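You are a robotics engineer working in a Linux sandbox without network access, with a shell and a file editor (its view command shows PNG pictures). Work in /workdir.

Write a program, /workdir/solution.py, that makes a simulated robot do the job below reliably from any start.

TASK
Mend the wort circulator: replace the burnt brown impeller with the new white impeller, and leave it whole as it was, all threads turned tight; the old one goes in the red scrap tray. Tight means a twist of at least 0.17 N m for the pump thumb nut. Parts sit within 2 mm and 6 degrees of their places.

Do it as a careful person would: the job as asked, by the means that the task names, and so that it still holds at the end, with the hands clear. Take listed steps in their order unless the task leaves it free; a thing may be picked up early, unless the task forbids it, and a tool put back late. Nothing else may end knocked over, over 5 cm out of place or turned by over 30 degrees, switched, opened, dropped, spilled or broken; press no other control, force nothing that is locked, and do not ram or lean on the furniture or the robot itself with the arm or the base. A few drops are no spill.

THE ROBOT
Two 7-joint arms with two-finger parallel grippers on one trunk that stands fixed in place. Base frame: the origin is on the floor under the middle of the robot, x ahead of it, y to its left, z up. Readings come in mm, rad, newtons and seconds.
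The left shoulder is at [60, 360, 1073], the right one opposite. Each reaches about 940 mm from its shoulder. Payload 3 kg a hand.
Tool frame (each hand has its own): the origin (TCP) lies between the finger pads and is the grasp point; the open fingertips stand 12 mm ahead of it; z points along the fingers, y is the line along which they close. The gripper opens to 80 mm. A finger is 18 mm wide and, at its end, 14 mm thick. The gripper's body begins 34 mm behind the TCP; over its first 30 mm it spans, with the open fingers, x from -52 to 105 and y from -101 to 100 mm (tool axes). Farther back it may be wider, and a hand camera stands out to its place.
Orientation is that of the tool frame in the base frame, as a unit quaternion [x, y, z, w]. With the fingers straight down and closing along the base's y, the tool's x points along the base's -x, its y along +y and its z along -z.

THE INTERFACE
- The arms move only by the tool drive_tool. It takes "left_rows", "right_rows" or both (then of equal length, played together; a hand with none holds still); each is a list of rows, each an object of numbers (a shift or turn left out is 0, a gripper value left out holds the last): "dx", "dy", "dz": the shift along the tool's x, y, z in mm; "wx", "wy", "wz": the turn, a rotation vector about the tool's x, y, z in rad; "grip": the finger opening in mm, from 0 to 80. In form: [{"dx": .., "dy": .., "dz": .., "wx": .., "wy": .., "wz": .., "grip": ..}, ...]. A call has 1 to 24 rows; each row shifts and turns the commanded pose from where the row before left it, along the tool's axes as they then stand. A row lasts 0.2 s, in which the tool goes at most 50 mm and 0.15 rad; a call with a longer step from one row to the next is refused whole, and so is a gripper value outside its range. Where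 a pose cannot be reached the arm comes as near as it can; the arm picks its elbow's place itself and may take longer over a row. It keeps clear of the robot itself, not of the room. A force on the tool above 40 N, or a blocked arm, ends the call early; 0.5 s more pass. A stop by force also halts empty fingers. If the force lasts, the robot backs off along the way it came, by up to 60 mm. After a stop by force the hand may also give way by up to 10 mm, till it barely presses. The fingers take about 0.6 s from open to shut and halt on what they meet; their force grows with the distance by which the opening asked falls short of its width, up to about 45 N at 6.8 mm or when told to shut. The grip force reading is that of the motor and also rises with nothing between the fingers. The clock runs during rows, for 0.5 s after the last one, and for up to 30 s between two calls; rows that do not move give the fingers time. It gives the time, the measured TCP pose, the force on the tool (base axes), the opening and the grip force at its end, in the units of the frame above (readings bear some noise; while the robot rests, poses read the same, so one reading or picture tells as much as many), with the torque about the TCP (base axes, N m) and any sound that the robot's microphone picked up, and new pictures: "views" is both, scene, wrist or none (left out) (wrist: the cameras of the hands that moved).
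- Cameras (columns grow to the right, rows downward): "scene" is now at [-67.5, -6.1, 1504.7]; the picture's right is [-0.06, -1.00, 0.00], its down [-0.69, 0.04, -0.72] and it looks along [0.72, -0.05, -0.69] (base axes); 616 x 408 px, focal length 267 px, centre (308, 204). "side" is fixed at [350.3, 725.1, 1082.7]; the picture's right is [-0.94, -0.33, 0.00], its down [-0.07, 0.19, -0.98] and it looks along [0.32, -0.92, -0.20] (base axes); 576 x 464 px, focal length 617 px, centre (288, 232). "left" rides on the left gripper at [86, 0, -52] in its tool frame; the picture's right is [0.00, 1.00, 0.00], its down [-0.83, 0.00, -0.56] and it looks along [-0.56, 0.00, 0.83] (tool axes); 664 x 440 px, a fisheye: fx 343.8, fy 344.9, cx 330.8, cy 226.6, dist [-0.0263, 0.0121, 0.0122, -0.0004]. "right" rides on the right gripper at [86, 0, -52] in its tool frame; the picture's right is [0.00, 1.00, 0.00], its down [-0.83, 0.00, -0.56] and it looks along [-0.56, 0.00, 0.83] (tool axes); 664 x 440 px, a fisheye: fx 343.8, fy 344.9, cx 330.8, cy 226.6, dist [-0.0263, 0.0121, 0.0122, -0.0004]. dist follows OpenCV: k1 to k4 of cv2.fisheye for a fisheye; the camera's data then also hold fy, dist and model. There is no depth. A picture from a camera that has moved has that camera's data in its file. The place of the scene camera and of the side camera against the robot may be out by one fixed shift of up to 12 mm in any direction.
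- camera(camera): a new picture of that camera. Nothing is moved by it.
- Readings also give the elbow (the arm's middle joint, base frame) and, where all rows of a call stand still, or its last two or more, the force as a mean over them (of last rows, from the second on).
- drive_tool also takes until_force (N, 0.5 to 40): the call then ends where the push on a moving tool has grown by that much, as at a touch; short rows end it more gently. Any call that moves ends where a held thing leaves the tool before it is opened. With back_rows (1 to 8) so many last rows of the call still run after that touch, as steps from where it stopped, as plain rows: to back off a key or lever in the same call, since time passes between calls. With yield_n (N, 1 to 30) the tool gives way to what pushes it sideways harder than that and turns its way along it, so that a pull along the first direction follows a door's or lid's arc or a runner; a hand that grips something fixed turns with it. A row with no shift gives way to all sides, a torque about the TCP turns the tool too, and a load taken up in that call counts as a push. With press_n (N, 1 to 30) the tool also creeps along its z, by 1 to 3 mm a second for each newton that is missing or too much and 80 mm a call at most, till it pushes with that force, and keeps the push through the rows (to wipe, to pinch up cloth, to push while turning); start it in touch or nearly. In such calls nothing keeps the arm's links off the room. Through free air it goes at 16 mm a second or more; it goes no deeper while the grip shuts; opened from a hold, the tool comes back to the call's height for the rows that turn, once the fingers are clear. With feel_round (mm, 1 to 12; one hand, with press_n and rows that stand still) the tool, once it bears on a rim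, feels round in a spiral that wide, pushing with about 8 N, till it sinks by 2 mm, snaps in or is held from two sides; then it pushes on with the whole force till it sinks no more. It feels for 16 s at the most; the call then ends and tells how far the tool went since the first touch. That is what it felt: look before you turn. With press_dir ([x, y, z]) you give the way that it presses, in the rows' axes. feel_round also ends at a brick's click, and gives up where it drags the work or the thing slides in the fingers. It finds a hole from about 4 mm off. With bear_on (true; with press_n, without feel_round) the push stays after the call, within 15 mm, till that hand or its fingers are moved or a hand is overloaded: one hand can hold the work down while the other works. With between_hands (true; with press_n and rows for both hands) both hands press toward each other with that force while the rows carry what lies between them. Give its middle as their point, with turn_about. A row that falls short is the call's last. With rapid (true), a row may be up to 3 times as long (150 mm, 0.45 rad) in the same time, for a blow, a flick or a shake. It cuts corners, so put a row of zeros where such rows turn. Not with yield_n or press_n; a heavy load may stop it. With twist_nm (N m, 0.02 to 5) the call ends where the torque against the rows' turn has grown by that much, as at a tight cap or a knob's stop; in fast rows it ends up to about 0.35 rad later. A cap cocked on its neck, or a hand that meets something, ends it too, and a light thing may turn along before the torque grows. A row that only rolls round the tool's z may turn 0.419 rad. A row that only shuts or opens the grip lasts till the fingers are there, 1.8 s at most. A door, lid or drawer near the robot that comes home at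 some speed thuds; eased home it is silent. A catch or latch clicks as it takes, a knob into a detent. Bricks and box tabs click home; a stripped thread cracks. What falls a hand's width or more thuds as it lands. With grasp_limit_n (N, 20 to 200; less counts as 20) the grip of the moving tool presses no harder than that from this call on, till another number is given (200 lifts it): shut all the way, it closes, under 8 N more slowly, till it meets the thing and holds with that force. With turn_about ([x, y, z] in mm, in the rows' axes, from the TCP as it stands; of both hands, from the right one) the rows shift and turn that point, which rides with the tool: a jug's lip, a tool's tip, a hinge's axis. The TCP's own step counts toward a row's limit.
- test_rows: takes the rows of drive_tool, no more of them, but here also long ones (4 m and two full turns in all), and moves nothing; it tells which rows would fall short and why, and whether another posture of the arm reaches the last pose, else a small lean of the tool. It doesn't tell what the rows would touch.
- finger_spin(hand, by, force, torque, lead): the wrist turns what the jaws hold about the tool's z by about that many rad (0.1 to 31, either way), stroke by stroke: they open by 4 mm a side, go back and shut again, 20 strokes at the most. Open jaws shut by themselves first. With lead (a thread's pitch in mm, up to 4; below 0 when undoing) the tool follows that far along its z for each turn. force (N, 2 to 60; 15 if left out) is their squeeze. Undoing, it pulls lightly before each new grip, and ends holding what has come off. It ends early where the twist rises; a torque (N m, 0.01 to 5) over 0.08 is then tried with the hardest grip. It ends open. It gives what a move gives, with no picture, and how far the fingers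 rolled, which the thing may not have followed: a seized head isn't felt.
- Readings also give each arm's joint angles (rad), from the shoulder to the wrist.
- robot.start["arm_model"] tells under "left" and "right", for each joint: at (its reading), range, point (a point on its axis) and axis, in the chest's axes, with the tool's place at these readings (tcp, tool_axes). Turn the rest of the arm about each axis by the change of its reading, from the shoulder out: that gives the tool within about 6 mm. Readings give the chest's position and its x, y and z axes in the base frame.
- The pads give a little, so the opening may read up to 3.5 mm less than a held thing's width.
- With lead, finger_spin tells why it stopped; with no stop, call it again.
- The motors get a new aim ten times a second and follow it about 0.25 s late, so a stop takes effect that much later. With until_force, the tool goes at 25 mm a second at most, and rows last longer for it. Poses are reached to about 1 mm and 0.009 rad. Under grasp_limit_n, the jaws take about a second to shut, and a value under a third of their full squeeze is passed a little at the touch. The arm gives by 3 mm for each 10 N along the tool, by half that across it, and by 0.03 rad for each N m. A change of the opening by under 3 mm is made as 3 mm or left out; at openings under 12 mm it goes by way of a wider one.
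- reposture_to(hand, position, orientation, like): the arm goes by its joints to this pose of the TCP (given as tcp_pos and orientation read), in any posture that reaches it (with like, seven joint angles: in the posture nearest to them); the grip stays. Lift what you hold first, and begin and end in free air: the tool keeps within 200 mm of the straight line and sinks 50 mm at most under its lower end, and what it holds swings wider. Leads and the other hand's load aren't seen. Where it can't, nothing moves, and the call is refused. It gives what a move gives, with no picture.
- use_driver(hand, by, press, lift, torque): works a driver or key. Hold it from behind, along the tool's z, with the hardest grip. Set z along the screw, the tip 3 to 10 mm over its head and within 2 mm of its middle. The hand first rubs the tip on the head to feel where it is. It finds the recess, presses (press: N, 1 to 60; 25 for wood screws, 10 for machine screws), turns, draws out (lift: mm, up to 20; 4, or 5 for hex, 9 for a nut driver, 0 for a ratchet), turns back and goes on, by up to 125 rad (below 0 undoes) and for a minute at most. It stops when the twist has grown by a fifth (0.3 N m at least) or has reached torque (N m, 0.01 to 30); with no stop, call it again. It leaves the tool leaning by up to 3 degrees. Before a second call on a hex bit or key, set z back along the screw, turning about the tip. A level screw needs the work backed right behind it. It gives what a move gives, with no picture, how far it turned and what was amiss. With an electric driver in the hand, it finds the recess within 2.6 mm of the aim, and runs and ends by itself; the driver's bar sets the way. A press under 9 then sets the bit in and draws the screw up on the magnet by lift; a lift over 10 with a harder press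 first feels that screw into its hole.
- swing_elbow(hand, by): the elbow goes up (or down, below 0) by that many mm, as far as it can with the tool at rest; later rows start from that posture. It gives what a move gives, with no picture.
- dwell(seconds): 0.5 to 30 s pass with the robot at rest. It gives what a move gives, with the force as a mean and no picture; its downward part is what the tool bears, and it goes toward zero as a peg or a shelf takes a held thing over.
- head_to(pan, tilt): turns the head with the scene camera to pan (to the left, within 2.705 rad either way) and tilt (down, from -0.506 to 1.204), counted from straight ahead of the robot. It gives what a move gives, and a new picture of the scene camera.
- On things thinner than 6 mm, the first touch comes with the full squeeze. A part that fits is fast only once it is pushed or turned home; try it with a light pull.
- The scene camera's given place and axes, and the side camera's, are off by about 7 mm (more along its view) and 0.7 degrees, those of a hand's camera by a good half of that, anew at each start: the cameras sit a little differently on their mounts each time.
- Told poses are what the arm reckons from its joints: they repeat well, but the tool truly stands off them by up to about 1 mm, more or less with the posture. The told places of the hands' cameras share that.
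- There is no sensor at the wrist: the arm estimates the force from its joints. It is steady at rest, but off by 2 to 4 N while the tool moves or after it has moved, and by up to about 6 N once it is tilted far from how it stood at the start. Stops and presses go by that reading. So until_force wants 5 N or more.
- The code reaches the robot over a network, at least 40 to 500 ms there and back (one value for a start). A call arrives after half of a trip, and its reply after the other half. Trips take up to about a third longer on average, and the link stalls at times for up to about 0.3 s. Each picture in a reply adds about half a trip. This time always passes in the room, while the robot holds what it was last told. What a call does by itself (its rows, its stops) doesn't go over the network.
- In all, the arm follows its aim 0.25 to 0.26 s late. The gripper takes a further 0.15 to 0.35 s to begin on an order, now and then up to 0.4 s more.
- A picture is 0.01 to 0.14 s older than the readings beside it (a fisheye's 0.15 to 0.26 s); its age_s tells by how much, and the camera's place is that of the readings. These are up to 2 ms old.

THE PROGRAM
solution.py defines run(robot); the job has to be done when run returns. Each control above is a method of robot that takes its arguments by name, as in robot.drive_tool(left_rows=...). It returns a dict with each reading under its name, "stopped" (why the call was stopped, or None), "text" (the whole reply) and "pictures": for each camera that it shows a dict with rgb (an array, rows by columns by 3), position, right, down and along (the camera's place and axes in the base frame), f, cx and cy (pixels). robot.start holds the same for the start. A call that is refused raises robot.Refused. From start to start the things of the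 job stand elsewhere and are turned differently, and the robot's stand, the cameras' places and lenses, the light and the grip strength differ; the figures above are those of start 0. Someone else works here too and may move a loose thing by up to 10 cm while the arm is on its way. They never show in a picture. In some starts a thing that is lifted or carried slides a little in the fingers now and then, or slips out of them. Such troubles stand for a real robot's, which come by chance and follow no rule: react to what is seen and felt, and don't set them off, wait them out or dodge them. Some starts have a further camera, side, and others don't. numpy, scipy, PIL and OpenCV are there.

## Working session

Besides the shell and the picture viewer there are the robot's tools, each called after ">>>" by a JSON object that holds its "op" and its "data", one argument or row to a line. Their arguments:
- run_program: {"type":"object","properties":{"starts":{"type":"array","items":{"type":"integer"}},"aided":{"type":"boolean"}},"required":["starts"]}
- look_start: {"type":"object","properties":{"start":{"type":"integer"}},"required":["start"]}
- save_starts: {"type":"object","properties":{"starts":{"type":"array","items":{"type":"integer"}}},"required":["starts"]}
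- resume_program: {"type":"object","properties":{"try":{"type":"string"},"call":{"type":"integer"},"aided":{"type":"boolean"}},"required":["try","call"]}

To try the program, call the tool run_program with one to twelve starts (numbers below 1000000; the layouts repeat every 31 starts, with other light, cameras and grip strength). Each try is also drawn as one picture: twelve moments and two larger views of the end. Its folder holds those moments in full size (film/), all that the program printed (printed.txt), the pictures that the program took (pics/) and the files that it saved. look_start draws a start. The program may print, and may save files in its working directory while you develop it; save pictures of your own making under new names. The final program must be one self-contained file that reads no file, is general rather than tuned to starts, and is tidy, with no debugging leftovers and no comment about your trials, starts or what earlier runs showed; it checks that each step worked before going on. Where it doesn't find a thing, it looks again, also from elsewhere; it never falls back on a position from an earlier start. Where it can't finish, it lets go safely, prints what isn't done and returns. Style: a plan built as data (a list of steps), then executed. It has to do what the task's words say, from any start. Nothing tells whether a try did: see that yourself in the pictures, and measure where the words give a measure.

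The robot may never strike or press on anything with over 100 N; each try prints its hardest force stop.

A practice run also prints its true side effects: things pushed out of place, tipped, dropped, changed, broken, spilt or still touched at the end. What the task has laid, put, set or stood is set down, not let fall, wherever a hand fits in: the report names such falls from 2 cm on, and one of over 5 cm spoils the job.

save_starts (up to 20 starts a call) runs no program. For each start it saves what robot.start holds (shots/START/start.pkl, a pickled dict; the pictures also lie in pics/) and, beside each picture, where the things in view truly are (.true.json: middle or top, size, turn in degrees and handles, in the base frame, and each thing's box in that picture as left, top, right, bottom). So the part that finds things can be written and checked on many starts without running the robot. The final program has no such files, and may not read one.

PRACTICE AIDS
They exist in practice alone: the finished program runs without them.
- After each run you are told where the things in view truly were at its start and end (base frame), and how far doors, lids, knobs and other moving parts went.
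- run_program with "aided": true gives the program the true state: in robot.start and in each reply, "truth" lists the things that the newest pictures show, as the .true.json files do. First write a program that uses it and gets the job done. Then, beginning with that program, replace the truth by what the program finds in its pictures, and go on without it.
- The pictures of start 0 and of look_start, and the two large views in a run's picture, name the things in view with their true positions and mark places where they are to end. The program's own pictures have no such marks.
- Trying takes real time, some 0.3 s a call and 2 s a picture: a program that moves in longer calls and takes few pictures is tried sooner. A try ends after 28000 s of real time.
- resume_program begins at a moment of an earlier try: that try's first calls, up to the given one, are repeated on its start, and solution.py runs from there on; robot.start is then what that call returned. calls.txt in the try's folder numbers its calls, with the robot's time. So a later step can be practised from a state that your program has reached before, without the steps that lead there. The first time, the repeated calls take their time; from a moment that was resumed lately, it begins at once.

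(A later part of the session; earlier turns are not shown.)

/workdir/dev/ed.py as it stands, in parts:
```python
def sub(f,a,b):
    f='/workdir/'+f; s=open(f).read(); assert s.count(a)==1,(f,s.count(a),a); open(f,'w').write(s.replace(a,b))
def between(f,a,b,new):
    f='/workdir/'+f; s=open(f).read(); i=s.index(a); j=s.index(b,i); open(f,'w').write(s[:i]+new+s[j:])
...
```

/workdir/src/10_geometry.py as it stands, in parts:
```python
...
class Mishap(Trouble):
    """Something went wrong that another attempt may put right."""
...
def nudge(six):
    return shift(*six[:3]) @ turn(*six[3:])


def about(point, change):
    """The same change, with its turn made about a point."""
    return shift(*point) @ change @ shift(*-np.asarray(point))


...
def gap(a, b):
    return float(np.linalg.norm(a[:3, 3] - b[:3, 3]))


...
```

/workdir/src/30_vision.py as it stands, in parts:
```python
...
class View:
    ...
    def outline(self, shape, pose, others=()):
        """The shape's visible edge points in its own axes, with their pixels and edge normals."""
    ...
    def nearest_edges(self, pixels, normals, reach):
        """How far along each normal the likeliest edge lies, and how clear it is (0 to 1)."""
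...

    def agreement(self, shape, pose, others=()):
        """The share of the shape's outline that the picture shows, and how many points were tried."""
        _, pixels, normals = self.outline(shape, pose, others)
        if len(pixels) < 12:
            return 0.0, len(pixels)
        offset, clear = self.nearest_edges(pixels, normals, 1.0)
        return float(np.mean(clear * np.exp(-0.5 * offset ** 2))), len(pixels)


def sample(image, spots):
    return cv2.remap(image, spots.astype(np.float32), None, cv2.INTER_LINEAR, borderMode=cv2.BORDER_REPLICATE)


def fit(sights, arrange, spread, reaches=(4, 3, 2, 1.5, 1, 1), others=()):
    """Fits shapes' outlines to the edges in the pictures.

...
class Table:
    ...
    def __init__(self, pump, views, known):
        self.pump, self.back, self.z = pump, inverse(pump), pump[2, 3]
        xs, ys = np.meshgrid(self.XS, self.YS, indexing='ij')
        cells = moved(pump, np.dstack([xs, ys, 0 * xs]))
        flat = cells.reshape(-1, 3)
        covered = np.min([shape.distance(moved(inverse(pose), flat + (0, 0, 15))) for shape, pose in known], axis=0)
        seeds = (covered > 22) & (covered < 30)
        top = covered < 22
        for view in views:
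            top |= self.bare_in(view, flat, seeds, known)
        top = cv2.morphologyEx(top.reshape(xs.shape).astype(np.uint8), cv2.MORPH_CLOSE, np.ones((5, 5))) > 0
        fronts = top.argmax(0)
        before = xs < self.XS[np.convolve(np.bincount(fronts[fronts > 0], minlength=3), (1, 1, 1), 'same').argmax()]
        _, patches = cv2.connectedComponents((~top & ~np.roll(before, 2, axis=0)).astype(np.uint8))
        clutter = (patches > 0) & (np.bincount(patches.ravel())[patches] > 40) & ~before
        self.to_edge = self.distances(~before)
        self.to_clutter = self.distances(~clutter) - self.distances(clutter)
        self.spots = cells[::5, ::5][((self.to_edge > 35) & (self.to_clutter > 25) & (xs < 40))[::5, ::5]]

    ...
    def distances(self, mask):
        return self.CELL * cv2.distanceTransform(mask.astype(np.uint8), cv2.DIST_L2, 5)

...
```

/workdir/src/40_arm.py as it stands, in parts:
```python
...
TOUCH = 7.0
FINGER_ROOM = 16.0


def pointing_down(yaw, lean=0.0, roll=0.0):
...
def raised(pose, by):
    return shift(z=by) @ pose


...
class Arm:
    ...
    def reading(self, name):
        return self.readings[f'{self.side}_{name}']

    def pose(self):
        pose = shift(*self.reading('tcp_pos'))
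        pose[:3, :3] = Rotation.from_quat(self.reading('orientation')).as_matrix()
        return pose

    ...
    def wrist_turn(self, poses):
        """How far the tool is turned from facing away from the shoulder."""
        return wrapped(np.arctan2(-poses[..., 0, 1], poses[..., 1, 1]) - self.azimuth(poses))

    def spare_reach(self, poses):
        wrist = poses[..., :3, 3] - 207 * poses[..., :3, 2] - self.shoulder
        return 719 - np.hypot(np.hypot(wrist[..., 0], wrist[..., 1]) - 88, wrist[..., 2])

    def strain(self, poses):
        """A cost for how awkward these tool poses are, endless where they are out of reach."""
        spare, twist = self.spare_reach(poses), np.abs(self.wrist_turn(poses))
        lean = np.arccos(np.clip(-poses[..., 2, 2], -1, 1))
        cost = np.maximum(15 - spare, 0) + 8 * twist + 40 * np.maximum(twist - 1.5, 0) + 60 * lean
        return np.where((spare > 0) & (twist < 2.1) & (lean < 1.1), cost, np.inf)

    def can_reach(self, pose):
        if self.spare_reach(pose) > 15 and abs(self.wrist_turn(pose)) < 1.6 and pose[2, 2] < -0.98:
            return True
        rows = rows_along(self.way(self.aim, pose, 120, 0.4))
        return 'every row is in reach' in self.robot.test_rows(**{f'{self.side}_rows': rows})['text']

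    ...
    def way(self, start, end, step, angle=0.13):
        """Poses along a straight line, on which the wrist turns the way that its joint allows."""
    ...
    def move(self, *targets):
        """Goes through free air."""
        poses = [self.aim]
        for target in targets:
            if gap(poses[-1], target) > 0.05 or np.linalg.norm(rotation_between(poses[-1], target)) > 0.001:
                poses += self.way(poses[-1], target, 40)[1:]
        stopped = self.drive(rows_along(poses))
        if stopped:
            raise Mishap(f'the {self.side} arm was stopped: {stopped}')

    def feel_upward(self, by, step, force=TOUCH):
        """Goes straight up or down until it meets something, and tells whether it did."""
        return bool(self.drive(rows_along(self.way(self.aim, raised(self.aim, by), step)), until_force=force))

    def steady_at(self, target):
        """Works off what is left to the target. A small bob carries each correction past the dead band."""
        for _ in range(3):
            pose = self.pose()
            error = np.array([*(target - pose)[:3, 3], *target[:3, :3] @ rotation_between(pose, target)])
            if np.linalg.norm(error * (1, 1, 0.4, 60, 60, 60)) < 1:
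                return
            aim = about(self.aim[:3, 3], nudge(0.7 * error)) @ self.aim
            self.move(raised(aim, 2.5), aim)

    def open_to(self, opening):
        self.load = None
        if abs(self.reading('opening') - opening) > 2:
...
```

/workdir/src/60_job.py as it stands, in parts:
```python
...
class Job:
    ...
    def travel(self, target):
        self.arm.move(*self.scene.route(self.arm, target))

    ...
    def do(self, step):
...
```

```bash
cd /workdir; cat src/60_job.py; cat dev/hooks.py; cat dev/drop.py; cat dev/ed.py
```

```text
# ---------------------------------------------------------------- the work

# Where the hand goes to look: x, y, z in the pump's axes, then yaw, lean and roll in degrees.
OVERVIEWS = [(-130, -220, 300), (-130, 40, 300)]
OTHER_OVERVIEWS = [(-90, 230, 250), (-90, 0, 230), (-90, -300, 230)]
CLOSE_LOOKS = [(-50, 0, 215), (-20, 0, 170, 0, -20), (-20, 0, 175, -25), (-20, 10, 175, -55, 0, 12),
               (-20, -10, 175, 55, 0, -12), (-25, -10, 175, 110)]

ATTEMPTS = 8
HOVER = 50.0
STROKE = 0.8
STROKE_OPENING = 32.0
STROKE_HEIGHT = 18.5
STROKES_PER_MM = 2 * math.pi / STROKE
TIGHT = 0.25


def strokes(way, count):
    """Rows that turn a thumb nut: shut, turn, open, turn back. A way of 1 tightens, -1 undoes."""
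    forth, back = ([{'wz': sign * way * STROKE / 3}] * 3 for sign in (1, -1))
    return [{'grip': 0.0}, *forth, {'grip': STROKE_OPENING}, *back] * count


class Job:
    """The steps of the work. One arm works at a time, while the other rests clear of the table."""

    def __init__(self, robot):
        readings = dict(robot.start)
        self.arms = [Arm(robot, readings, side) for side in ('right', 'left')]
        self.scene = Scene()
        self.first_views = [arm.view(readings['pictures'][arm.side]) for arm in self.arms]

    # Getting about and looking

    def travel(self, target):
        self.arm.move(*self.scene.route(self.arm, target))

    def park(self):
        self.travel(self.arm.rest)

    def arm_choices(self):
        return [(arm, 60 * (arm is not self.arm) + 30 * (not arm.calibrated)) for arm in self.arms]

    def work_with(self, arm):
        if arm is not self.arm:
            self.park()
            self.arm = arm
        if not arm.calibrated:
            self.calibrate([], pump_known=True)

    def look_from(self, x, y, z, yaw=0, lean=0, roll=0):
        """Takes a picture from a pose given in the pump's axes, or from as near to it as the arm reaches."""
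        angles = np.radians([-self.arm.outward * yaw, lean, -self.arm.outward * roll])
        self.travel(self.arm.within_reach(self.scene.pump @ shift(x, y, z) @ pointing_down(*angles)))
        return self.arm.look()

    def look_at(self, thing, back, side, height):
        x, y, _ = moved(inverse(self.scene.pump), thing.place())
        return self.look_from(min(x - back, -20), y + side, height)

    def calibrate(self, views, pump_known):
        """Learns where the camera sits on the hand, and with it where the pump is, from pictures all round."""
        arm, scene = self.arm, self.scene
        shape = WHOLE_PUMP if scene.over_pump(scene.things['head'].pose) else PUMP
        for pose in CLOSE_LOOKS:
            views.append(self.look_from(*pose))
            if not pump_known and pose is CLOSE_LOOKS[0]:
                share, pump = pump_in(views[-1])
                scene.set_pump(pump if share > SURE else scene.pump)
            arm.mount, pump = bundle(views, shape, arm.mount, scene.pump, 0.02 if pump_known else 8)
            if not pump_known:
                scene.set_pump(pump)
        for view in views:
            view.camera = view.tool @ arm.mount
        if np.median([view.agreement(shape, scene.pump)[0] for view in views]) < SURE:
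            raise Mishap(f'the pictures of the {arm.side} hand do not agree on where the pump is')
        arm.calibrated = True

    def find(self, thing):
        """Looks for the thing where it was, then round about, then all over the table."""
        scene = self.scene
        if thing.pose is not None:
            near, view = thing.place(), self.arm.look()
            if scene.confirm(thing, [view]):
                return scene.review(view, thing, self.arm.load)
            views = [self.look_at(thing, 50, 0, 185)]
            if scene.confirm(thing, views):
                return
            views.append(self.look_at(thing, 90, 50, 220))
            if scene.seek(thing, views, near, 150):
                return
        for places in (OVERVIEWS, OTHER_OVERVIEWS):
            if scene.seek(thing, [self.look_from(*place) for place in places], scene.pump[:3, 3], 480):
                return
        raise Trouble(f'the {thing.name} is nowhere to be seen')

    # Handling things

    def stages(self, thing, goal):
        """The goal, then places on the table at which to right the thing or leave it for the other arm."""
        tilts = [tilt for tilt in thing.tilts if tilt <= thing.nearest_tilt()]
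        return [goal] + [OnTable(self.scene, thing, self.arms, goal.point, tilt) for tilt in tilts]

    def take(self, thing, goal):
        """Goes to the thing and takes hold of it, unless it turns out to lie otherwise than was thought."""
        plans = (plan_pick(self.scene, self.arm_choices(), thing, stage) for stage in self.stages(thing, goal))
        arm, stance, grip, width = next(filter(None, plans), (None,) * 4)
        if arm is None:
            self.find(thing)
            raise Mishap(f'no hand can get at the {thing.name}')
        self.work_with(arm)
        thing.pose = stance
        arm.open_to(width + FINGER_ROOM)
        self.travel(raised(stance @ grip, HOVER))
        self.find(thing)
        if gap(stance, thing.pose) < 6 and np.linalg.norm(rotation_between(stance, thing.pose)) < 0.2:
            self.reach_down(thing.pose @ grip, thing)
            arm.grasp(thing, grip, width)

    def reach_down(self, tool, thing):
        self.travel(raised(tool, HOVER))
        self.arm.steady_at(raised(tool, HOVER))
        if self.arm.feel_upward(-HOVER, 5):
            self.arm.move(raised(tool, HOVER))
            raise Mishap(f'the fingers met something on their way to the {thing.name}')
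        self.arm.steady_at(tool)

    def carry(self, thing, stages):
        """Brings the held thing over the first of these goals that the hand can serve. Gives it and the pose."""
        arm, scene = self.arm, self.scene
        clear = (scene.pump @ thing.seat)[2, 3] + thing.entry + 8 - thing.pose[2, 3]
        if arm.feel_upward(max(clear, 4) if scene.over_pump(thing.pose) else 8, 4, force=30):
            arm.open_to(arm.width + FINGER_ROOM)
            raise Mishap(f'the {thing.name} does not come away')
        for _ in range(4):
            options = ((stage, best_pose(scene, arm, thing, inverse(arm.hold), arm.width, *stage.offers())[1])
                       for stage in stages)
            goal, pose = next((option for option in options if option[1] is not None), (None, None))
            if goal is None:
                raise Mishap(f'there is no place within reach for the {thing.name}')
            self.travel(raised(pose @ inverse(arm.hold), goal.lead))
            for landmark in goal.landmarks:
                self.find(landmark)
            self.travel(raised(pose @ inverse(arm.hold), goal.lead))
            view = arm.look()
            scene.fit_load(arm, view)
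            scene.review(view, thing)
            tool = pose @ inverse(arm.hold)
            if goal.met(pose) and arm.strain(tool) + scene.crowding(tool, arm.width, thing) < math.inf:
                return goal, scene.pump_as_seen(view) @ inverse(scene.pump) @ pose if goal.tight_fit else pose
        raise Mishap(f'the place for the {thing.name} does not stay clear')

    def set_down(self, thing, goal, pose):
        arm = self.arm
        above = raised(pose @ inverse(arm.hold), goal.lead)
        arm.move(above)
        arm.steady_at(above)

        def short():
            return thing.pose[2, 3] - pose[2, 3] > goal.slack + 1.5

        arm.feel_upward(-goal.lead - 7, 2.5)
        if short() and goal.tight_fit:
            arm.drive([{}, {}], press_n=10, feel_round=4, press_dir=[float(part) for part in -arm.aim[2, :3]])
        if short():
            raise Mishap(f'the {thing.name} does not go down into its place')
        arm.open_to(arm.width + FINGER_ROOM)
        thing.pose = raised(pose, np.clip(thing.pose[2, 3] - pose[2, 3], 0, goal.slack) if goal.tight_fit else 0)
        arm.move(raised(arm.aim, HOVER))

    def go_to_nut(self, nut, way):
        """Puts the open fingers round the nut, where they pass the head, and gives the strokes' first pose."""
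        over_stud = self.scene.pump @ nut.seat @ shift(0, math.copysign(0.6, nut.seat[1, 3]), STROKE_HEIGHT)
        ends = [(arm, extra, np.array([over_stud @ pointing_down(yaw + sign * way * STROKE / 2) for sign in (1, -1)]))
                for arm, extra in self.arm_choices() for yaw in (math.pi / 2, -math.pi / 2)]
        arm, _, (start, _) = min(ends, key=lambda option: option[1] + option[0].strain(option[2]).max())
        self.work_with(arm)
        arm.open_to(STROKE_OPENING)
        self.travel(raised(start, HOVER))
        start = self.scene.pump_as_seen(arm.look()) @ inverse(self.scene.pump) @ start
        self.reach_down(start, nut)
        return start

    def turn_nut(self, start, way, count, **options):
        """Makes strokes, and tells whether they were stopped. The hand ends open at their first pose."""
        stopped = self.arm.drive(strokes(way, count), **options)
        if stopped:
            self.arm.open_to(STROKE_OPENING)
            self.arm.move(start)
            self.arm.steady_at(start)
        return bool(stopped)

    # The steps of the plan

    def find_pump(self):
        def views():
            yield from self.first_views
            for arm, yaw, lean in itertools.product(self.arms, (0, -0.7, 0.7), (0, -0.4)):
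                arm.move(shift(*arm.rest[:3, 3]) @ pointing_down(yaw, lean))
                yield arm.look()

        pump = next((pose for share, pose in map(pump_in, views()) if share > SURE), None)
        if pump is None:
            raise Trouble('the pump is nowhere to be seen')
        self.scene.set_pump(pump)
        self.arms[1].move(self.arms[1].rest)

    def survey(self):
        scene = self.scene
        self.arm.open_to(80)
        overviews = [self.look_from(*place) for place in OVERVIEWS]
        views = []
        self.calibrate(views, pump_known=False)
        for view in overviews:
            view.camera = view.tool @ self.arm.mount
        views = overviews + views
        for thing in (scene.things['tray'], scene.things['new impeller']):
            scene.table = Table(scene.pump, views, scene.solids())
            if not scene.seek(thing, views[:3], scene.pump[:3, 3], 480):
                self.find(thing)
        scene.table = Table(scene.pump, views, scene.solids())

    def unscrew(self, name):
        """Turns the nut until a light pull lifts it, and keeps hold of it."""
        nut = self.scene.things[name]
        if nut.dropped:
            return
        hold, width = nut.holds[0]
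        start, grip = self.go_to_nut(nut, -1), hold @ pointing_down(0)
        self.turn_nut(start, -1, round(THREAD_LENGTH * STROKES_PER_MM))
        for _ in range(20):
            self.turn_nut(start, -1, 3)
            self.arm.move(raised(start, THREAD_LENGTH + grip[2, 3] - STROKE_HEIGHT))
            nut.pose = self.arm.aim @ inverse(grip)
            self.arm.grasp(nut, grip, width)
            if not self.arm.feel_upward(6, 1, force=8):
                return
            self.arm.open_to(STROKE_OPENING)
            self.arm.move(start)
        raise Trouble(f'the {name} does not come off its thread')

    def bring(self, name, kind):
        """Moves the thing until it is seen to be at its goal."""
        thing = self.scene.things[name]
        goal = kind(self.scene, thing, self.arms)
        for _ in range(3 * ATTEMPTS):
            if self.arm.load:
                self.set_down(thing, *self.carry(thing, self.stages(thing, goal)))
                continue
            if thing.dropped or goal.met(thing.pose):
                self.find(thing)
            if goal.met(thing.pose):
                return
            self.take(thing, goal)
        raise Trouble(f'the {name} does not stay in its place')

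    def tighten(self, name):
        """Turns the nut until its twist stops the hand thrice running, then on until the fingers slip."""
        nut = self.scene.things[name]
        start = self.go_to_nut(nut, 1)
        stops = 0
        for _ in range(50):
            stops = stops + 1 if self.turn_nut(start, 1, 1 if stops else 3, twist_nm=TIGHT) else 0
            if stops == 3:
                self.turn_nut(start, 1, 6)
                break
        self.arm.move(raised(start, HOVER))
        view = self.look_at(nut, 30, 0, 165)
        height = self.scene.height_on_seat(nut, view)
        if stops < 3 or height > 1:
            self.bring(name, OnPump)
            raise Mishap(f'the {name} is not yet tight on the head')

    def check_pump(self):
        view = self.look_from(-30, 0, 175)
        for name in ('head', 'right nut', 'left nut'):
            if self.scene.height_on_seat(self.scene.things[name], view) > 1.5:
                raise Trouble(f'the {name} does not sit in its place')

    # Running them

    def do(self, step):
        for attempts_left in reversed(range(ATTEMPTS)):
            try:
                if self.arm.load is None and self.arm.reading('opening') < STROKE_OPENING - 4:
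                    self.arm.open_to(STROKE_OPENING)
                return step.action(self, *step.arguments)
            except Mishap as mishap:
                print(f'{step.title}: {mishap}')
                if not attempts_left:
                    raise

    def give_up(self):
        """Sets down what is held and takes the hand away, as far as that can be done."""
        arm, thing = self.arm, self.arm.load
        if thing:
            with contextlib.suppress(Trouble, arm.robot.Refused):
                self.set_down(thing, *self.carry(thing, self.stages(thing, OnTable(self.scene, thing, self.arms))))
        with contextlib.suppress(Trouble, arm.robot.Refused):
            if arm.load:
                arm.feel_upward(-self.scene.height(thing.shape, thing.pose) - 5, 3)
            arm.open_to(min(80, arm.reading('opening') + FINGER_ROOM))
            if self.scene.pump is not None:
                self.park()


def step(title, action, *arguments):
    return types.SimpleNamespace(title=title, action=action, arguments=arguments)


PLAN = [
    step('find the pump', Job.find_pump),
    step('look over the table', Job.survey),
    step('unscrew the right nut', Job.unscrew, 'right nut'),
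    step('set the right nut aside', Job.bring, 'right nut', OnTable),
    step('unscrew the left nut', Job.unscrew, 'left nut'),
    step('set the left nut aside', Job.bring, 'left nut', OnTable),
    step('set the head aside', Job.bring, 'head', OnTable),
    step('put the old impeller in the tray', Job.bring, 'old impeller', InTray),
    step('fit the new impeller', Job.bring, 'new impeller', OnPump),
    step('put the head back', Job.bring, 'head', OnPump),
    step('put the right nut on its stud', Job.bring, 'right nut', OnPump),
    step('put the left nut on its stud', Job.bring, 'left nut', OnPump),
    step('tighten the right nut', Job.tighten, 'right nut'),
    step('tighten the left nut', Job.tighten, 'left nut'),
    step('see that the pump is whole', Job.check_pump),
    step('see that the old impeller is in the tray', Job.bring, 'old impeller', InTray),
    step('take the hands away', Job.park),
]


def run(robot):
    job = Job(robot)
    for number, current in enumerate(PLAN):
        try:
            job.do(current)
        except (Trouble, robot.Refused) as trouble:
            job.give_up()
            print(f'Stopped: {trouble}. Not done:', '; '.join(left.title for left in PLAN[number:]))
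            return
    print('Done: the new impeller is in, the pump is whole and tight, and the old impeller is in the tray.')


# ======== DEV HOOKS ========
import pickle, time, traceback, builtins
np.set_printoptions(precision=1, suppress=True, linewidth=200)
_log = open('log.txt', 'w')
_G = types.SimpleNamespace(job=None, n=0, truth=[], clock=0)
def log(*a):
    builtins.print('%6.1f' % _G.clock, *a, file=_log); _log.flush()
def print(*a):
    builtins.print('%.0f' % _G.clock, *[str(x)[:160] for x in a]); log('PRINT', *a)
def rel(T):
    P = _G.job.scene.pump if _G.job and _G.job.scene.pump is not None else np.eye(4)
    return inverse(P) @ T
def ftool(T):
    T = rel(T); y = math.atan2(-T[0, 1], T[1, 1]); r = np.degrees(rotation_between(pointing_down(y), T))
    return '%s y%.0f l%.0f r%.1f' % (T[:3, 3], math.degrees(y), r[1], r[0])
def fthing(T):
    if T is None: return 'None'
    T = rel(T)
    return '%s yaw%.1f tilt%.1f' % (T[:3, 3], math.degrees(yaw_of(T)), math.degrees(tilt_of(T)))
_KEY = {'right nut': ('nut', 8, 0), 'left nut': ('nut', 8, 0), 'head': ('steel pump head', 26, -14), 'old impeller': ('burnt', 28, 0), 'new impeller': ('white', 28, 0), 'tray': ('tray', 15, 0)}
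def versus(thing):
    key, z, x = _KEY[thing.name]
    ts = [t for t in _G.truth if key in t['name'] and 'centre' in t and 'goal' not in t['name']]
    if not ts or thing.pose is None: return ''
    c = moved(thing.pose, (x, 0, z))
    t = min(ts, key=lambda t: np.linalg.norm(c - t['centre']))
    return '| err %s true yaw %s tilt %s' % (c - t['centre'], t['yaw'], t['tilt'])
class Proxy:
    def __init__(s, r): s._r = r; s.start = r.start; s.Refused = r.Refused; s.calls = 0
    def __getattr__(s, name):
        def call(**k):
            r = getattr(s._r, name)(**k); s.calls += 1
            _G.clock = r.get('clock', _G.clock)
            if name == 'camera': _G.truth = r.get('truth') or []
            if name == 'drive_tool':
                h = 'left' if 'left_rows' in k else 'right'; rows = k[h + '_rows']
                if rows == [{}]: return r
                T = shift(*r[h + '_tcp_pos']); T[:3, :3] = Rotation.from_quat(r[h + '_orientation']).as_matrix()
                heard = [l for l in r['text'].split('\n') if 'heard' in l]
                if any('crack' in l for l in heard): print('CRACK')
                log('   #%d' % s.calls, h[0], len(rows), {a: b for a, b in k.items() if 'rows' not in a and a != 'press_dir'} or '', ftool(T), 'F', np.array(r[h + '_contact_force']), 'Tz', r[h + '_ft_torque'][2], 'o', r[h + '_opening'], r[h + '_finger_force'], 'STOP ' + r['stopped'][:200 if 'limit' in r['stopped'] else 90] if r['stopped'] else '', *heard)
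            elif name == 'test_rows' and 'every row is in reach' not in r['text']: log('   test_rows', r['text'][:150].replace('\n', ' '))
            return r
        return call
def wrap(owner, name, before=None, after=None):
    old = getattr(owner, name) if owner else globals()[name]
    def new(*a, **k):
        if before: before(*a, **k)
        t0 = time.process_time(); r = old(*a, **k); _G.dt = time.process_time() - t0
        if after: after(r, *a, **k)
        return r
    if owner: setattr(owner, name, new)
    else: globals()[name] = new
def _save(view, arm, picture):
    sc = _G.job.scene if _G.job else None
    pic = {k: v for k, v in picture.items() if k != 'rgb'}
    pic['png'] = cv2.imencode('.png', np.asarray(picture['rgb'], np.uint8))[1]
    pickle.dump(dict(pic=pic, tool=view.tool, opening=arm.reading('opening'), mount=arm.mount, side=arm.side, truth=_G.truth, clock=_G.clock,
                     pump=sc and sc.pump, poses=sc and {n: t.pose for n, t in sc.things.items()}, load=arm.load and arm.load.name, hold=arm.hold), open('v%03d.pkl' % _G.n, 'wb'))
    log(' view v%03d' % _G.n, arm.side, ftool(view.tool)); _G.n += 1
wrap(Arm, 'view', after=_save)
wrap(Job, '__init__', after=lambda r, job, robot: setattr(_G, 'job', job))
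wrap(Job, 'do', before=lambda job, st: log('=== ', st.title))
def _cal(r, job, *a, **k):
    log('calibrated', job.arm.side, job.scene.pump[:3, 3], '%.2f' % math.degrees(yaw_of(job.scene.pump)), job.arm.mount[:3, 3])
wrap(Job, 'calibrate', after=_cal)
wrap(Job, 'do', after=lambda r, job, st: 'look over' in st.title and pickle.dump(job.scene.table.__dict__, open('table.pkl', 'wb')))
_best = []
wrap(None, 'settle_on', after=lambda r, *a, **k: _best.append(r[0]))
def _found(tag):
    def f(r, scene, thing, *a, **k):
        log(' ', tag, thing.name, r, np.round(100 * np.array(sorted(_best)[::-1][:4] if tag == 'seek' else _best[:2] + sorted(_best[2:])[::-1][:2])).astype(int), fthing(thing.pose), versus(thing), '%.1fs' % _G.dt)
    return f
wrap(Scene, 'confirm', before=lambda *a, **k: _best.clear(), after=_found('confirm'))
wrap(Scene, 'seek', before=lambda *a, **k: _best.clear(), after=_found('seek'))
wrap(Scene, 'height_on_seat', after=lambda r, sc, thing, v: log('  height', thing.name, '%.2f' % r, versus(thing)))
wrap(Scene, 'pump_as_seen', after=lambda r, sc, v: log('  pump as seen', fthing(r)))
wrap(Scene, 'fit_load', before=lambda sc, arm, v: setattr(_G, 'hold', arm.hold),
     after=lambda r, sc, arm, v: log('  load', arm.load.name, 'moved', (arm.hold - _G.hold)[:3, 3], np.degrees(rotation_between(_G.hold, arm.hold)), 'agree %.2f' % v.agreement(arm.load.shape, arm.load.pose, sc.solids(arm.load))[0], versus(arm.load)))
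wrap(None, 'plan_pick', after=lambda r, sc, arms, thing, goal: log(' plan', thing.name, type(goal).__name__, getattr(goal, 'tilt', ''), r and (r[0].side, ftool(r[1] @ r[2]), 'grip', r[2][:3, 3]), '%.1fs' % _G.dt))
wrap(Job, 'carry', after=lambda r, job, thing, st: log(' carry', thing.name, type(r[0]).__name__, fthing(r[1])))
_run = run
def run(robot):
    try: _run(Proxy(robot))
    except Exception:
        log(traceback.format_exc()); builtins.print(traceback.format_exc()[-900:])

# ======== DEV: induced drops ========
_rng = None
_drops = {}
_drive = Arm.drive
DROP_P, DROP_MAX = 0.8, 2
wrap(Job, 'do', before=lambda job, st: _drops.clear())
def _dropping(arm, rows, **options):
    global _rng
    if _rng is None: _rng = np.random.default_rng(int(abs(arm.readings['left_tcp_pos'][0]) * 10) + SEED)
    thing = arm.load
    if thing and not options and len(rows) >= 4 and _drops.get(thing.name, 0) < DROP_MAX and _rng.random() < DROP_P:
        _drops[thing.name] = _drops.get(thing.name, 0) + 1
        k = int(_rng.integers(1, len(rows) - 1))
        rows = [dict(r) for r in rows[:k + 2]]
        rows[k - 1]['grip'] = arm.width + float(_rng.choice([4, 12]))
        if thing.shape is not HEAD and _rng.random() < 0.7:
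            # swing the hand as it lets go, for other landings
            w = _rng.choice([-1, 1]) * 0.14
            for r in rows[max(0, k - 2):]:
                r['wy'] = float(w); r['wz'] = r['wx'] = 0.0
        arm.load = None
        _drive(arm, rows)
        thing.pose = arm.pose() @ arm.hold; thing.dropped = True
        raise Mishap(f'INDUCED drop of the {thing.name}')
    return _drive(arm, rows, **options)
Arm.drive = _dropping
SEED = 0
def sub(f,a,b):
    f='/workdir/'+f; s=open(f).read(); assert s.count(a)==1,(f,s.count(a),a); open(f,'w').write(s.replace(a,b))
def between(f,a,b,new):
    f='/workdir/'+f; s=open(f).read(); i=s.index(a); j=s.index(b,i); open(f,'w').write(s[:i]+new+s[j:])
G,T,V,A,S,J=['src/'+n for n in ('10_geometry.py','20_things.py','30_vision.py','40_arm.py','50_scene.py','60_job.py')]
```

```bash
cd /workdir; cat dev/t13.py; echo ------; cat dev/dl.py; echo -----; cat dev/an.py; echo ----; cat dev/sv.py; ls dev runs | head -150
```

```text
# old and new agreement at true poses and ghosts
exec(open('/workdir/dev/dl.py').read())
def scores(v,shape,pose,others):
    _,pixels,normals=v.outline(shape,pose,others)
    if len(pixels)<12: return None
    offset,clear=v.nearest_edges(pixels,normals,1.0); m=clear*np.exp(-.5*offset**2)
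    _,cell,crowd=np.unique(pixels//3@(1,1000),return_inverse=True,return_counts=True); w=1/crowd[cell]
    a=np.arange(6)*math.pi/6; W=(np.column_stack([np.cos(a),np.sin(a)])@normals.T)**2*w
    s=W@m/W.sum(1)
    return m.mean(),w@m/w.sum(),s.min()
import collections
R=collections.defaultdict(list)
for d in sorted(glob.glob('/workdir/runs/023*')):
    L=open(d+'/log.txt').read().split('\n'); last=None
    for l in L:
        m=re.search(r' view v(\d+)',l)
        if m: last=int(m.group(1))
        m=re.search(r'confirm (.*?) True',l)
        if m:
            v=rv(d+'/v%03d.pkl'%last); th=v.scene.things[m.group(1)]
            try: th.pose=rv(d+'/v%03d.pkl'%(last+1)).scene.things[m.group(1)].pose if th.dropped else th.pose
            except: pass
            o=v.scene.solids(th); sc,p=settle_on([v],th,th.pose,o)
            ghost='tilt13' in l or 'tilt14' in l
            if sc>.4: R[(th.name,'ghost' if ghost else 'pump' if v.scene.over_pump(p) else 'table')].append(scores(v,th.shape,p,o))
for k in sorted(R): a=np.array(R[k]); print(k,len(a),'min',a.min(0),'median',np.median(a,0),'max',a.max(0))
------
# dev loader on the real sources
import sys, pickle, glob, re, json, time
for _f in sorted(glob.glob('/workdir/src/*.py')): exec(compile(open(_f).read(),_f,'exec'))
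np.set_printoptions(precision=2, suppress=True, linewidth=170)
def load(f): return pickle.load(open(f,'rb'))
def tcp(s,h):
    T=np.eye(4); T[:3,:3]=Rotation.from_quat(s[h+'_orientation']).as_matrix(); T[:3,3]=s[h+'_tcp_pos']; return T
def campose(p):
    T=np.eye(4); T[:3,:3]=np.array([p['right'],p['down'],p['along']]).T; T[:3,3]=p['position']; return T
def view(f):
    s=load(f); h=s['cam']; v=View(s['pic'],tcp(s,h),s[h+'_opening'],inverse(tcp(s,h))@campose(s['pic'])); v.rgb=np.asarray(s['pic']['rgb'],np.float32); v.snap=s; v.name=f; return v
MT=load('/workdir/dev/mounts.pkl')
def cview(f):
    v=view(f); v.start=int(re.search(r'start(\d+)',f).group(1)); v.pump=MT[v.start][1]
    if v.snap['cam']=='right': v.camera=v.tool@MT[v.start][0]
    return v
def tr(v,name): return [t for t in v.snap['truth'] if name in t['name'] and 'centre' in t]
_s=open('/workdir/dev/dims.py').read(); exec(_s[_s.index('def draw('):_s.index('D=dict(')])
def rv(f):
    """a view saved by the hooks, with its scene"""
    s=load(f); pic=dict(s['pic']); pic['rgb']=cv2.imdecode(pic['png'],1)
    v=View(pic,s['tool'],s['opening'],s['mount']); v.rgb=np.asarray(pic['rgb'],np.float32); v.snap=s
    sc=Scene(); sc.pump=s['pump']
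    for n,p in (s['poses'] or {}).items(): sc.things[n].pose=p
    import os
    tf=os.path.dirname(f)+'/table.pkl'
    if os.path.exists(tf): sc.table=Table.__new__(Table); sc.table.__dict__=load(tf)
    elif sc.pump is not None:
        t=sc.table=Table.__new__(Table); t.pump=sc.pump; t.back=inverse(sc.pump); t.z=sc.pump[2,3]
        t.to_edge=t.to_clutter=np.full((len(Table.XS),len(Table.YS)),100.); t.spots=np.zeros((0,3))
    v.scene=sc
    return v
-----
import sys,glob,re
for d in sorted(glob.glob('/workdir/runs/'+sys.argv[1]+'*'),key=lambda d:(d.split('/')[-1][:3],int(d.split('start')[-1]))):
    print('##',d.split('/')[-1]); step=''; shown=''
    for l in open(d+'/log.txt'):
        l=l.rstrip()
        if '===' in l: step=l.split('===')[1].strip(); continue
        odd=any(k in l for k in ('PRINT','False','passed its limit','feel_round','heard','Trace','Error','test_rows','blocked')) or (' seek' in l and 'look over' not in step) or 'calibrated left' in l
        m=re.search(r'err \[([^\]]*)\]',l)
        if m and 'tray' not in l and max(abs(float(x)) for x in m.group(1).split())>2.2: odd=True
        m=re.search(r'load .* moved \[([^\]]*)\] \[([^\]]*)\] agree (\S+)',l)
        if m and (max(abs(float(x)) for x in (m.group(1)+' '+m.group(2)).split())>2.2 or float(m.group(3))<0.5): odd=True
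        m=re.search(r'confirm .* True \[ *(\d+) +(\d+)',l)
        if m and max(map(int,m.groups()))<56: odd=True
        if odd and 'Done:' not in l:
            if step!=shown: print('  -',step); shown=step
            l=re.sub(r'STOP stopped in row (\d+) \(\w+ hand\): ',r'STOP\1 ',l); l=re.sub(r' +',' ',l)
            print('   ',l[:int(sys.argv[2]) if len(sys.argv)>2 else 170])
----
# python3 dev/sv.py RUNDIR n n n ... : montage of saved views with believed outlines (-n: plain)
exec(open('/workdir/dev/dl.py').read())
d=glob.glob('/workdir/runs/'+sys.argv[1])[0]; ims=[]; plain='-n' in sys.argv
for n in [a for a in sys.argv[2:] if a!='-n']:
    v=rv('%s/v%03d.pkl'%(d,int(n)))
    ims.append(draw(v,[] if plain or v.scene.pump is None else v.scene.solids(),None,1)); cv2.putText(ims[-1],n,(5,25),0,.8,(0,255,255),2)
mont(ims,2 if len(ims)>1 else 1)
dev:
a.png
an.py
b.png
c.png
cam.py
dims.py
dl.py
drop.py
e1.py
e10.py
e11.py
e12.py
e13.py
e2.py
e3.py
e4.py
e5.py
e6.py
e7.py
e8.py
e9.py
ed.py
eng0.py
fit1.py
fit2.py
fit3.py
fit4.py
hooks.py
m_right.png
m_scene.png
mont.py
mounts.pkl
p.py
pnp.pkl
sol_018.py
sol_023.py
summ.py
sv.py
t.py
t1.py
t10.py
t11.py
t12.py
t13.py
t2.py
t3.py
t4.py
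t5.py
t6.py
t7.py
t8.py
t9.py
tm.py
v.py
xlib.py

runs:
003_start0
004_start0
005_start0
006_start0
007_start0
008_start0
009_start0
010_start0
011_start0
012_start0
013_start1
013_start13
013_start15
013_start19
013_start26
013_start27
013_start29
013_start3
013_start5
013_start7
013_start8
013_start9
014_start0
015_start0
016_start0
017_start0
018_start0
019_start1
019_start10
019_start11
019_start12
019_start2
019_start3
019_start4
019_start5
019_start6
019_start7
019_start8
019_start9
020_start3
020_start5
021_start5
022_start15
022_start3
023_start1
023_start10
023_start11
023_start12
023_start13
023_start15
023_start2
023_start4
023_start6
023_start7
023_start8
023_start9
024_start6
025_start6
```

```bash
cd /workdir; tail -40 solution.py; cat runs/025_start6/printed.txt | tail -30; grep -n "out of reach" -r runs/023_start*/calls.txt | head; head -c 1500 runs/023_start6/calls.txt
```

```text
def run(robot):
    s = robot.start
    print({k: [ [round(x,2) for x in j['range']] for j in v['joints']] if isinstance(v, dict) and 'joints' in v else str(v)[:300] for k, v in s.get('arm_model', {}).items()})
    like = list(s['right_joint angles']); like[1] -= 0.4; like[3] = 0.85
    r = robot.reposture_to(hand='right', position=s['right_tcp_pos'], orientation=s['right_orientation'], like=like)
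    print('\n'.join(l for l in r['text'].split('\n') if not l.startswith('left')))
    r = robot.drive_tool(right_rows=[{'dx': 30.0}]*3)
    print('\n'.join(l for l in r['text'].split('\n') if l.startswith('right')))
{'left': "{'at': [0.29304, -0.02234, 0.08744, 1.92841, 0.00157, 1.23534, 0.37943], 'range': [[-2.86234, 2.86234], [-1.72788, 1.72788], [-2.86234, 2.86234], [0.10472, 3.03687], [-2.86234, 2.86234], [-0.57596, 3.12414], [-3.64774, 2.07694]], 'point': [[60.0, 360.0, 0.0], [60.0, 360.0, 0.0], [53.2, 362.0, 315.9]", 'right': "{'at': [0.15638, -0.33999, 0.15359, 2.28272, 0.0548, 1.19573, 0.28082], 'range': [[-2.86234, 2.86234], [-1.72788, 1.72788], [-2.86234, 2.86234], [0.10472, 3.03687], [-2.86234, 2.86234], [-0.57596, 3.12414], [-3.64774, 2.07694]], 'point': [[60.0, -360.0, 0.0], [60.0, -360.0, 0.0], [-44.1, -376.4, 297"}
clock: 490.0
right_tcp_pos: [754.3, 130.2, 863.2]
right_orientation: [-0.25, 0.958, 0.034, 0.139]
right_contact_force: [-0.6, 1.1, 1.2]
right_ft_torque: [-0.11, -0.06, 0.25]
right_opening: 32.0
right_finger_force: 0.1
right_joint angles: [0.534, 1.178, 0.18, 0.824, -0.25, 0.869, 0.204]
right_elbow: [331.0, -182.9, 1119.0]
chest position: [-0.0, 0.0, 1073.2]
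chest axes: [[1.0, 0.0, 0.0], [0.0, 1.0, 0.0], [0.0, 0.0, 1.0]]
head pan, tilt: [0.026, 0.756]
right_tcp_pos: [678.4, 88.7, 837.3]
right_orientation: [-0.25, 0.958, 0.035, 0.139]
right_contact_force: [0.0, 2.2, 0.3]
right_ft_torque: [-0.06, -0.22, 0.12]
right_opening: 32.0
right_finger_force: 0.1
right_joint angles: [0.466, 0.855, 0.195, 1.499, -0.339, 0.531, 0.333]
right_elbow: [312.8, -215.0, 1219.0]
right joints allow a turn about the tool's z of: [2.269, -4.363]
1 3.5 s drive_tool
2 5.1 s drive_tool
3 6.1 s drive_tool
4 6.4 s camera
5 8.7 s drive_tool
6 9.7 s drive_tool
7 10.0 s camera
8 11.8 s drive_tool
9 12.7 s drive_tool
10 13.0 s camera
11 15.3 s drive_tool
12 16.2 s drive_tool
13 16.5 s camera
14 19.2 s drive_tool
15 20.2 s drive_tool
16 20.4 s camera
17 23.1 s drive_tool
18 24.1 s drive_tool
19 24.3 s camera
20 29.6 s drive_tool
21 30.6 s drive_tool
22 30.8 s camera
23 34.6 s drive_tool
24 35.5 s drive_tool
25 35.8 s camera
26 56.2 s drive_tool
27 58.2 s drive_tool
28 59.2 s drive_tool
29 59.4 s camera
30 60.6 s drive_tool
31 63.4 s drive_tool
32 72.0 s drive_tool
33 80.5 s drive_tool
34 89.3 s drive_tool
35 97.7 s drive_tool
36 106.5 s drive_tool
37 114.7 s drive_tool
38 122.7 s drive_tool
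39 131.4 s drive_tool
40 139.4 s drive_tool
41 148.3 s drive_tool
42 156.7 s drive_tool
43 165.1 s drive_tool
44 173.6 s drive_tool
45 182.4 s drive_tool
46 191.1 s drive_tool
47 197.1 s drive_tool
48 205.4 s drive_tool
49 206.4 s drive_tool
50 208.0 s drive_tool
51 209.9 s drive_tool
52 211.5 s drive_tool
53 214.0 s drive_tool
54 214.9 s drive_tool
55 215.2 s camera
56 216.5 s drive_tool
57 222.0 s drive_tool
58 223.8 s drive_tool
59 225.2 s drive_tool
60 226.3 s drive_tool
61 227.3 s drive_tool
62 227.6 s camera
63 229.4 s drive_tool
64 232.3 s drive_tool
65 233.3 s drive_tool
66 233.5 s camera
67 234.7 s drive_tool
68 237.5 s drive_tool
69 245.9 s drive_tool
70 254.8 s drive_tool
71 263.5 s drive_tool
72 272.1 s drive_tool
73 280.6 s dri
```

```bash
cd /workdir; cp solution.py dev/e14.py; cat > /tmp/p.py <<'EOF'
exec(open('/workdir/dev/ed.py').read())
# 1 reach
between(A,"    def spare_reach(self, poses):","    def can_reach(", '''    def spare_reach(self, poses):
        """How much farther the arm could stretch with the tool at these poses."""
        fingers = poses[..., :3, 2]
        wrist = poses[..., :3, 3] - 207 * fingers - self.shoulder
        along = (wrist * fingers).sum(-1)
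        return 719 - np.hypot(np.linalg.norm(wrist - along[..., None] * fingers, axis=-1) - 88, along)

    def strain(self, poses):
        """A cost for how awkward these tool poses are, endless where they or the way up are out of reach."""
        spare = np.minimum(self.spare_reach(poses), self.spare_reach(raised(poses, 70)))
        twist, lean = np.abs(self.wrist_turn(poses)), np.arccos(np.clip(-poses[..., 2, 2], -1, 1))
        cost = 2 * np.maximum(15 - spare, 0) + 8 * twist + 40 * np.maximum(twist - 1.5, 0) + 60 * lean
        return np.where((spare > 3) & (twist < 2.1) & (lean < 1.1), cost, np.inf)

''')
# 2 elbow
sub(A,'''    def feel_upward(self''','''    def bend_elbow(self):
        """Brings back an elbow that has gone past straight, which rows cannot do."""
        if self.reading('joint angles')[3] < STRAIGHT_ELBOW:
            self.move(raised(self.aim, 40))
            like = list(self.reading('joint angles'))
            like[1], like[3] = like[1] - 0.4, STRAIGHT_ELBOW + 0.4
            self.readings.update(self.robot.reposture_to(hand=self.side, position=self.reading('tcp_pos'),
                                                         orientation=self.reading('orientation'), like=like))
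            self.aim = self.pose()

    def feel_upward(self''')
sub(A,"FINGER_ROOM = 16.0\n","FINGER_ROOM = 16.0\nSTRAIGHT_ELBOW = 0.45\n")
sub(J,'''    def travel(self, target):
''','''    def travel(self, target):
        self.arm.bend_elbow()
''')
# 3 steady_at
sub(A,'''            aim = about(self.aim[:3, 3], nudge(0.7 * error)) @ self.aim
            self.move(raised(aim, 2.5), aim)
''','''            aim = about(self.aim[:3, 3], nudge(0.7 * error)) @ self.aim
            self.move(raised(aim, 2.5), aim)
        if gap(self.pose(), target) > 4:
            raise Mishap(f'the {self.side} arm falls short of where it is to go')
''')
# 4 gentle carry
sub(A,'''        """Goes through free air."""
        poses = [self.aim]
''','''        """Goes through free air, gently if it holds something."""
        poses, pace = [self.aim], (10, 0.09) if self.load else (40, 0.13)
''')
sub(A,"poses += self.way(poses[-1], target, 40)[1:]","poses += self.way(poses[-1], target, *pace)[1:]")
# 6 agreement
between(V,"    def agreement(self","def sample(", '''    def agreement(self, shape, pose, others=()):
        """The share of the shape's outline that the picture shows, and how many points were tried.

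        It is the share in the direction that fares worst, so that one long edge cannot pass for a shape.
        """
        _, pixels, normals = self.outline(shape, pose, others)
        if len(pixels) < 12:
            return 0.0, len(pixels)
        offset, clear = self.nearest_edges(pixels, normals, 1.0)
        _, cell, crowd = np.unique(pixels // 3 @ (1, 1000), return_inverse=True, return_counts=True)
        weights = (DIRECTIONS @ normals.T) ** 2 / crowd[cell]
        return float(min(weights @ (clear * np.exp(-0.5 * offset ** 2)) / weights.sum(1))), len(pixels)


''')
sub(V,'''pictures

class View:''','''pictures

DIRECTIONS = np.array([(math.cos(angle), math.sin(angle)) for angle in np.arange(6) * math.pi / 6])


class View:''')
# 7 table
between(V,"        before = xs < self.XS[","        self.to_clutter = ", '''        front = np.convolve(np.bincount(fronts[fronts > 0], minlength=3), (1, 1, 1), 'same').argmax()
        top[:front], top[front:front + 2] = True, top[front + 2]
        _, patches = cv2.connectedComponents((~top).astype(np.uint8))
        clutter = (patches > 0) & (np.bincount(patches.ravel())[patches] > 40)
        self.to_edge = self.distances(xs >= self.XS[front])
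''')
EOF
python3 /tmp/p.py; cat dev/t10.py; cat dev/t6.py; grep -n "cells" src/30_vision.py
```

```text
exec(open('/workdir/dev/dl.py').read())
for d in sorted(glob.glob('runs/019_start*')):
    last=rv(d+'/v010.pkl'); sc=last.scene
    vs=[rv(d+'/v%03d.pkl'%n) for n in range(2,10)]
    for v in vs: v.camera=v.tool@last.snap['mount']
    out=[]
    for n,key in (('tray','tray'),('new impeller','white')):
        sc.table=Table(sc.pump,vs,sc.solids()); T=sc.things[n]; t0=time.time()
        ok=sc.seek(T,vs[:3],sc.pump[:3,3],480)
        t=[x for v in vs for x in tr(v,key)][0]
        out.append('%s %s %.2f %.0fs'%(ok,ok and (T.pose[:2,3]-t['centre'][:2]).round(1),ok and likeness(vs[:3],T,T.pose,sc.solids(T)),time.time()-t0))
    print(d,*out)
exec(open('/workdir/dev/dl.py').read())
class R:
    def test_rows(s,**k): return {'text':'every row is in reach'}
def ft(P,T):
    T=inverse(P)@T; y = math.atan2(-T[0, 1], T[1, 1]); r = np.degrees(rotation_between(pointing_down(y), T))
    return '%s y%.0f l%.0f' % (T[:3, 3].round(), math.degrees(y), r[1])
for st in [int(a) for a in sys.argv[1:]]:
    fs=sorted(glob.glob('runs/013_start%d/snap_*.pkl'%st))
    vs=[cview(f) for f in fs if re.search(r'_(s[ABC]|c\d).pkl',f)]
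    P=vs[0].pump; sc=Scene(); sc.set_pump(P)
    s=load('shots/%d/start.pkl'%st); arms=[Arm(R(),s,h) for h in ('right','left')]
    for n,key in (('tray','tray'),('new impeller','white')):
        t=[x for v in vs for x in tr(v,key)][0]; sc.things[n].pose=shift(*t['centre'][:2],P[2,3])@turn(z=np.radians(t['yaw']) if n=='tray' else 0)
    sc.table=Table(P,vs,sc.solids())
    lost=[f for f in fs if 'lost' in f]
    if lost:
        v=cview(lost[0]); T=sc.things['new impeller']; t0=time.time()
        print('seek',sc.seek(T,[v],np.array(tr(v,'white')[0]['centre'])+(40,-50,0),150),moved(T.pose,(0,0,28)),np.degrees(tilt_of(T.pose)),tr(v,'white')[0]['centre'],likeness([v],T,T.pose,sc.solids(T)),'%.1fs'%(time.time()-t0))
    print('--',st)
    for n,kind in (('right nut',OnTable),('left nut',OnTable),('head',OnTable),('old impeller',InTray),('new impeller',OnPump),('head',OnPump),('right nut',OnPump),('left nut',OnPump)):
        T=sc.things[n]; goal=kind(sc,T,arms)
        for k in range(4):
            t0=time.time()
            stages=[goal]+[OnTable(sc,T,arms,goal.point,t) for t in T.tilts if t<=T.nearest_tilt()]
            for g in stages:
                p=plan_pick(sc,[(arms[0],0),(arms[1],90)],T,g)
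                if p: break
            if not p: print(n,'NO PLAN'); break
            arm,stance,grip,w=p
            c,pose=best_pose(sc,arm,T,grip,w,*g.offers())
            print('%-12s %-7s'%(n,type(g).__name__),arm.side,ft(P,stance@grip),'->',ft(P,pose@grip),'cost %.0f'%c,'%.1fs'%(time.time()-t0))
            T.pose=pose
            if g is goal: break
287:        cells = moved(pump, np.dstack([xs, ys, 0 * xs]))
288:        flat = cells.reshape(-1, 3)
302:        self.spots = cells[::5, ::5][((self.to_edge > 35) & (self.to_clutter > 25) & (xs < 40))[::5, ::5]]
305:    def bare_in(view, cells, seeds, known):
306:        """Which cells the picture shows as one plain surface with the ground round the known things."""
310:        seen = view.shows(cells, known)
311:        columns, rows = np.clip(view.pixels(cells).round().astype(int), 0, view.size - 1).T
```

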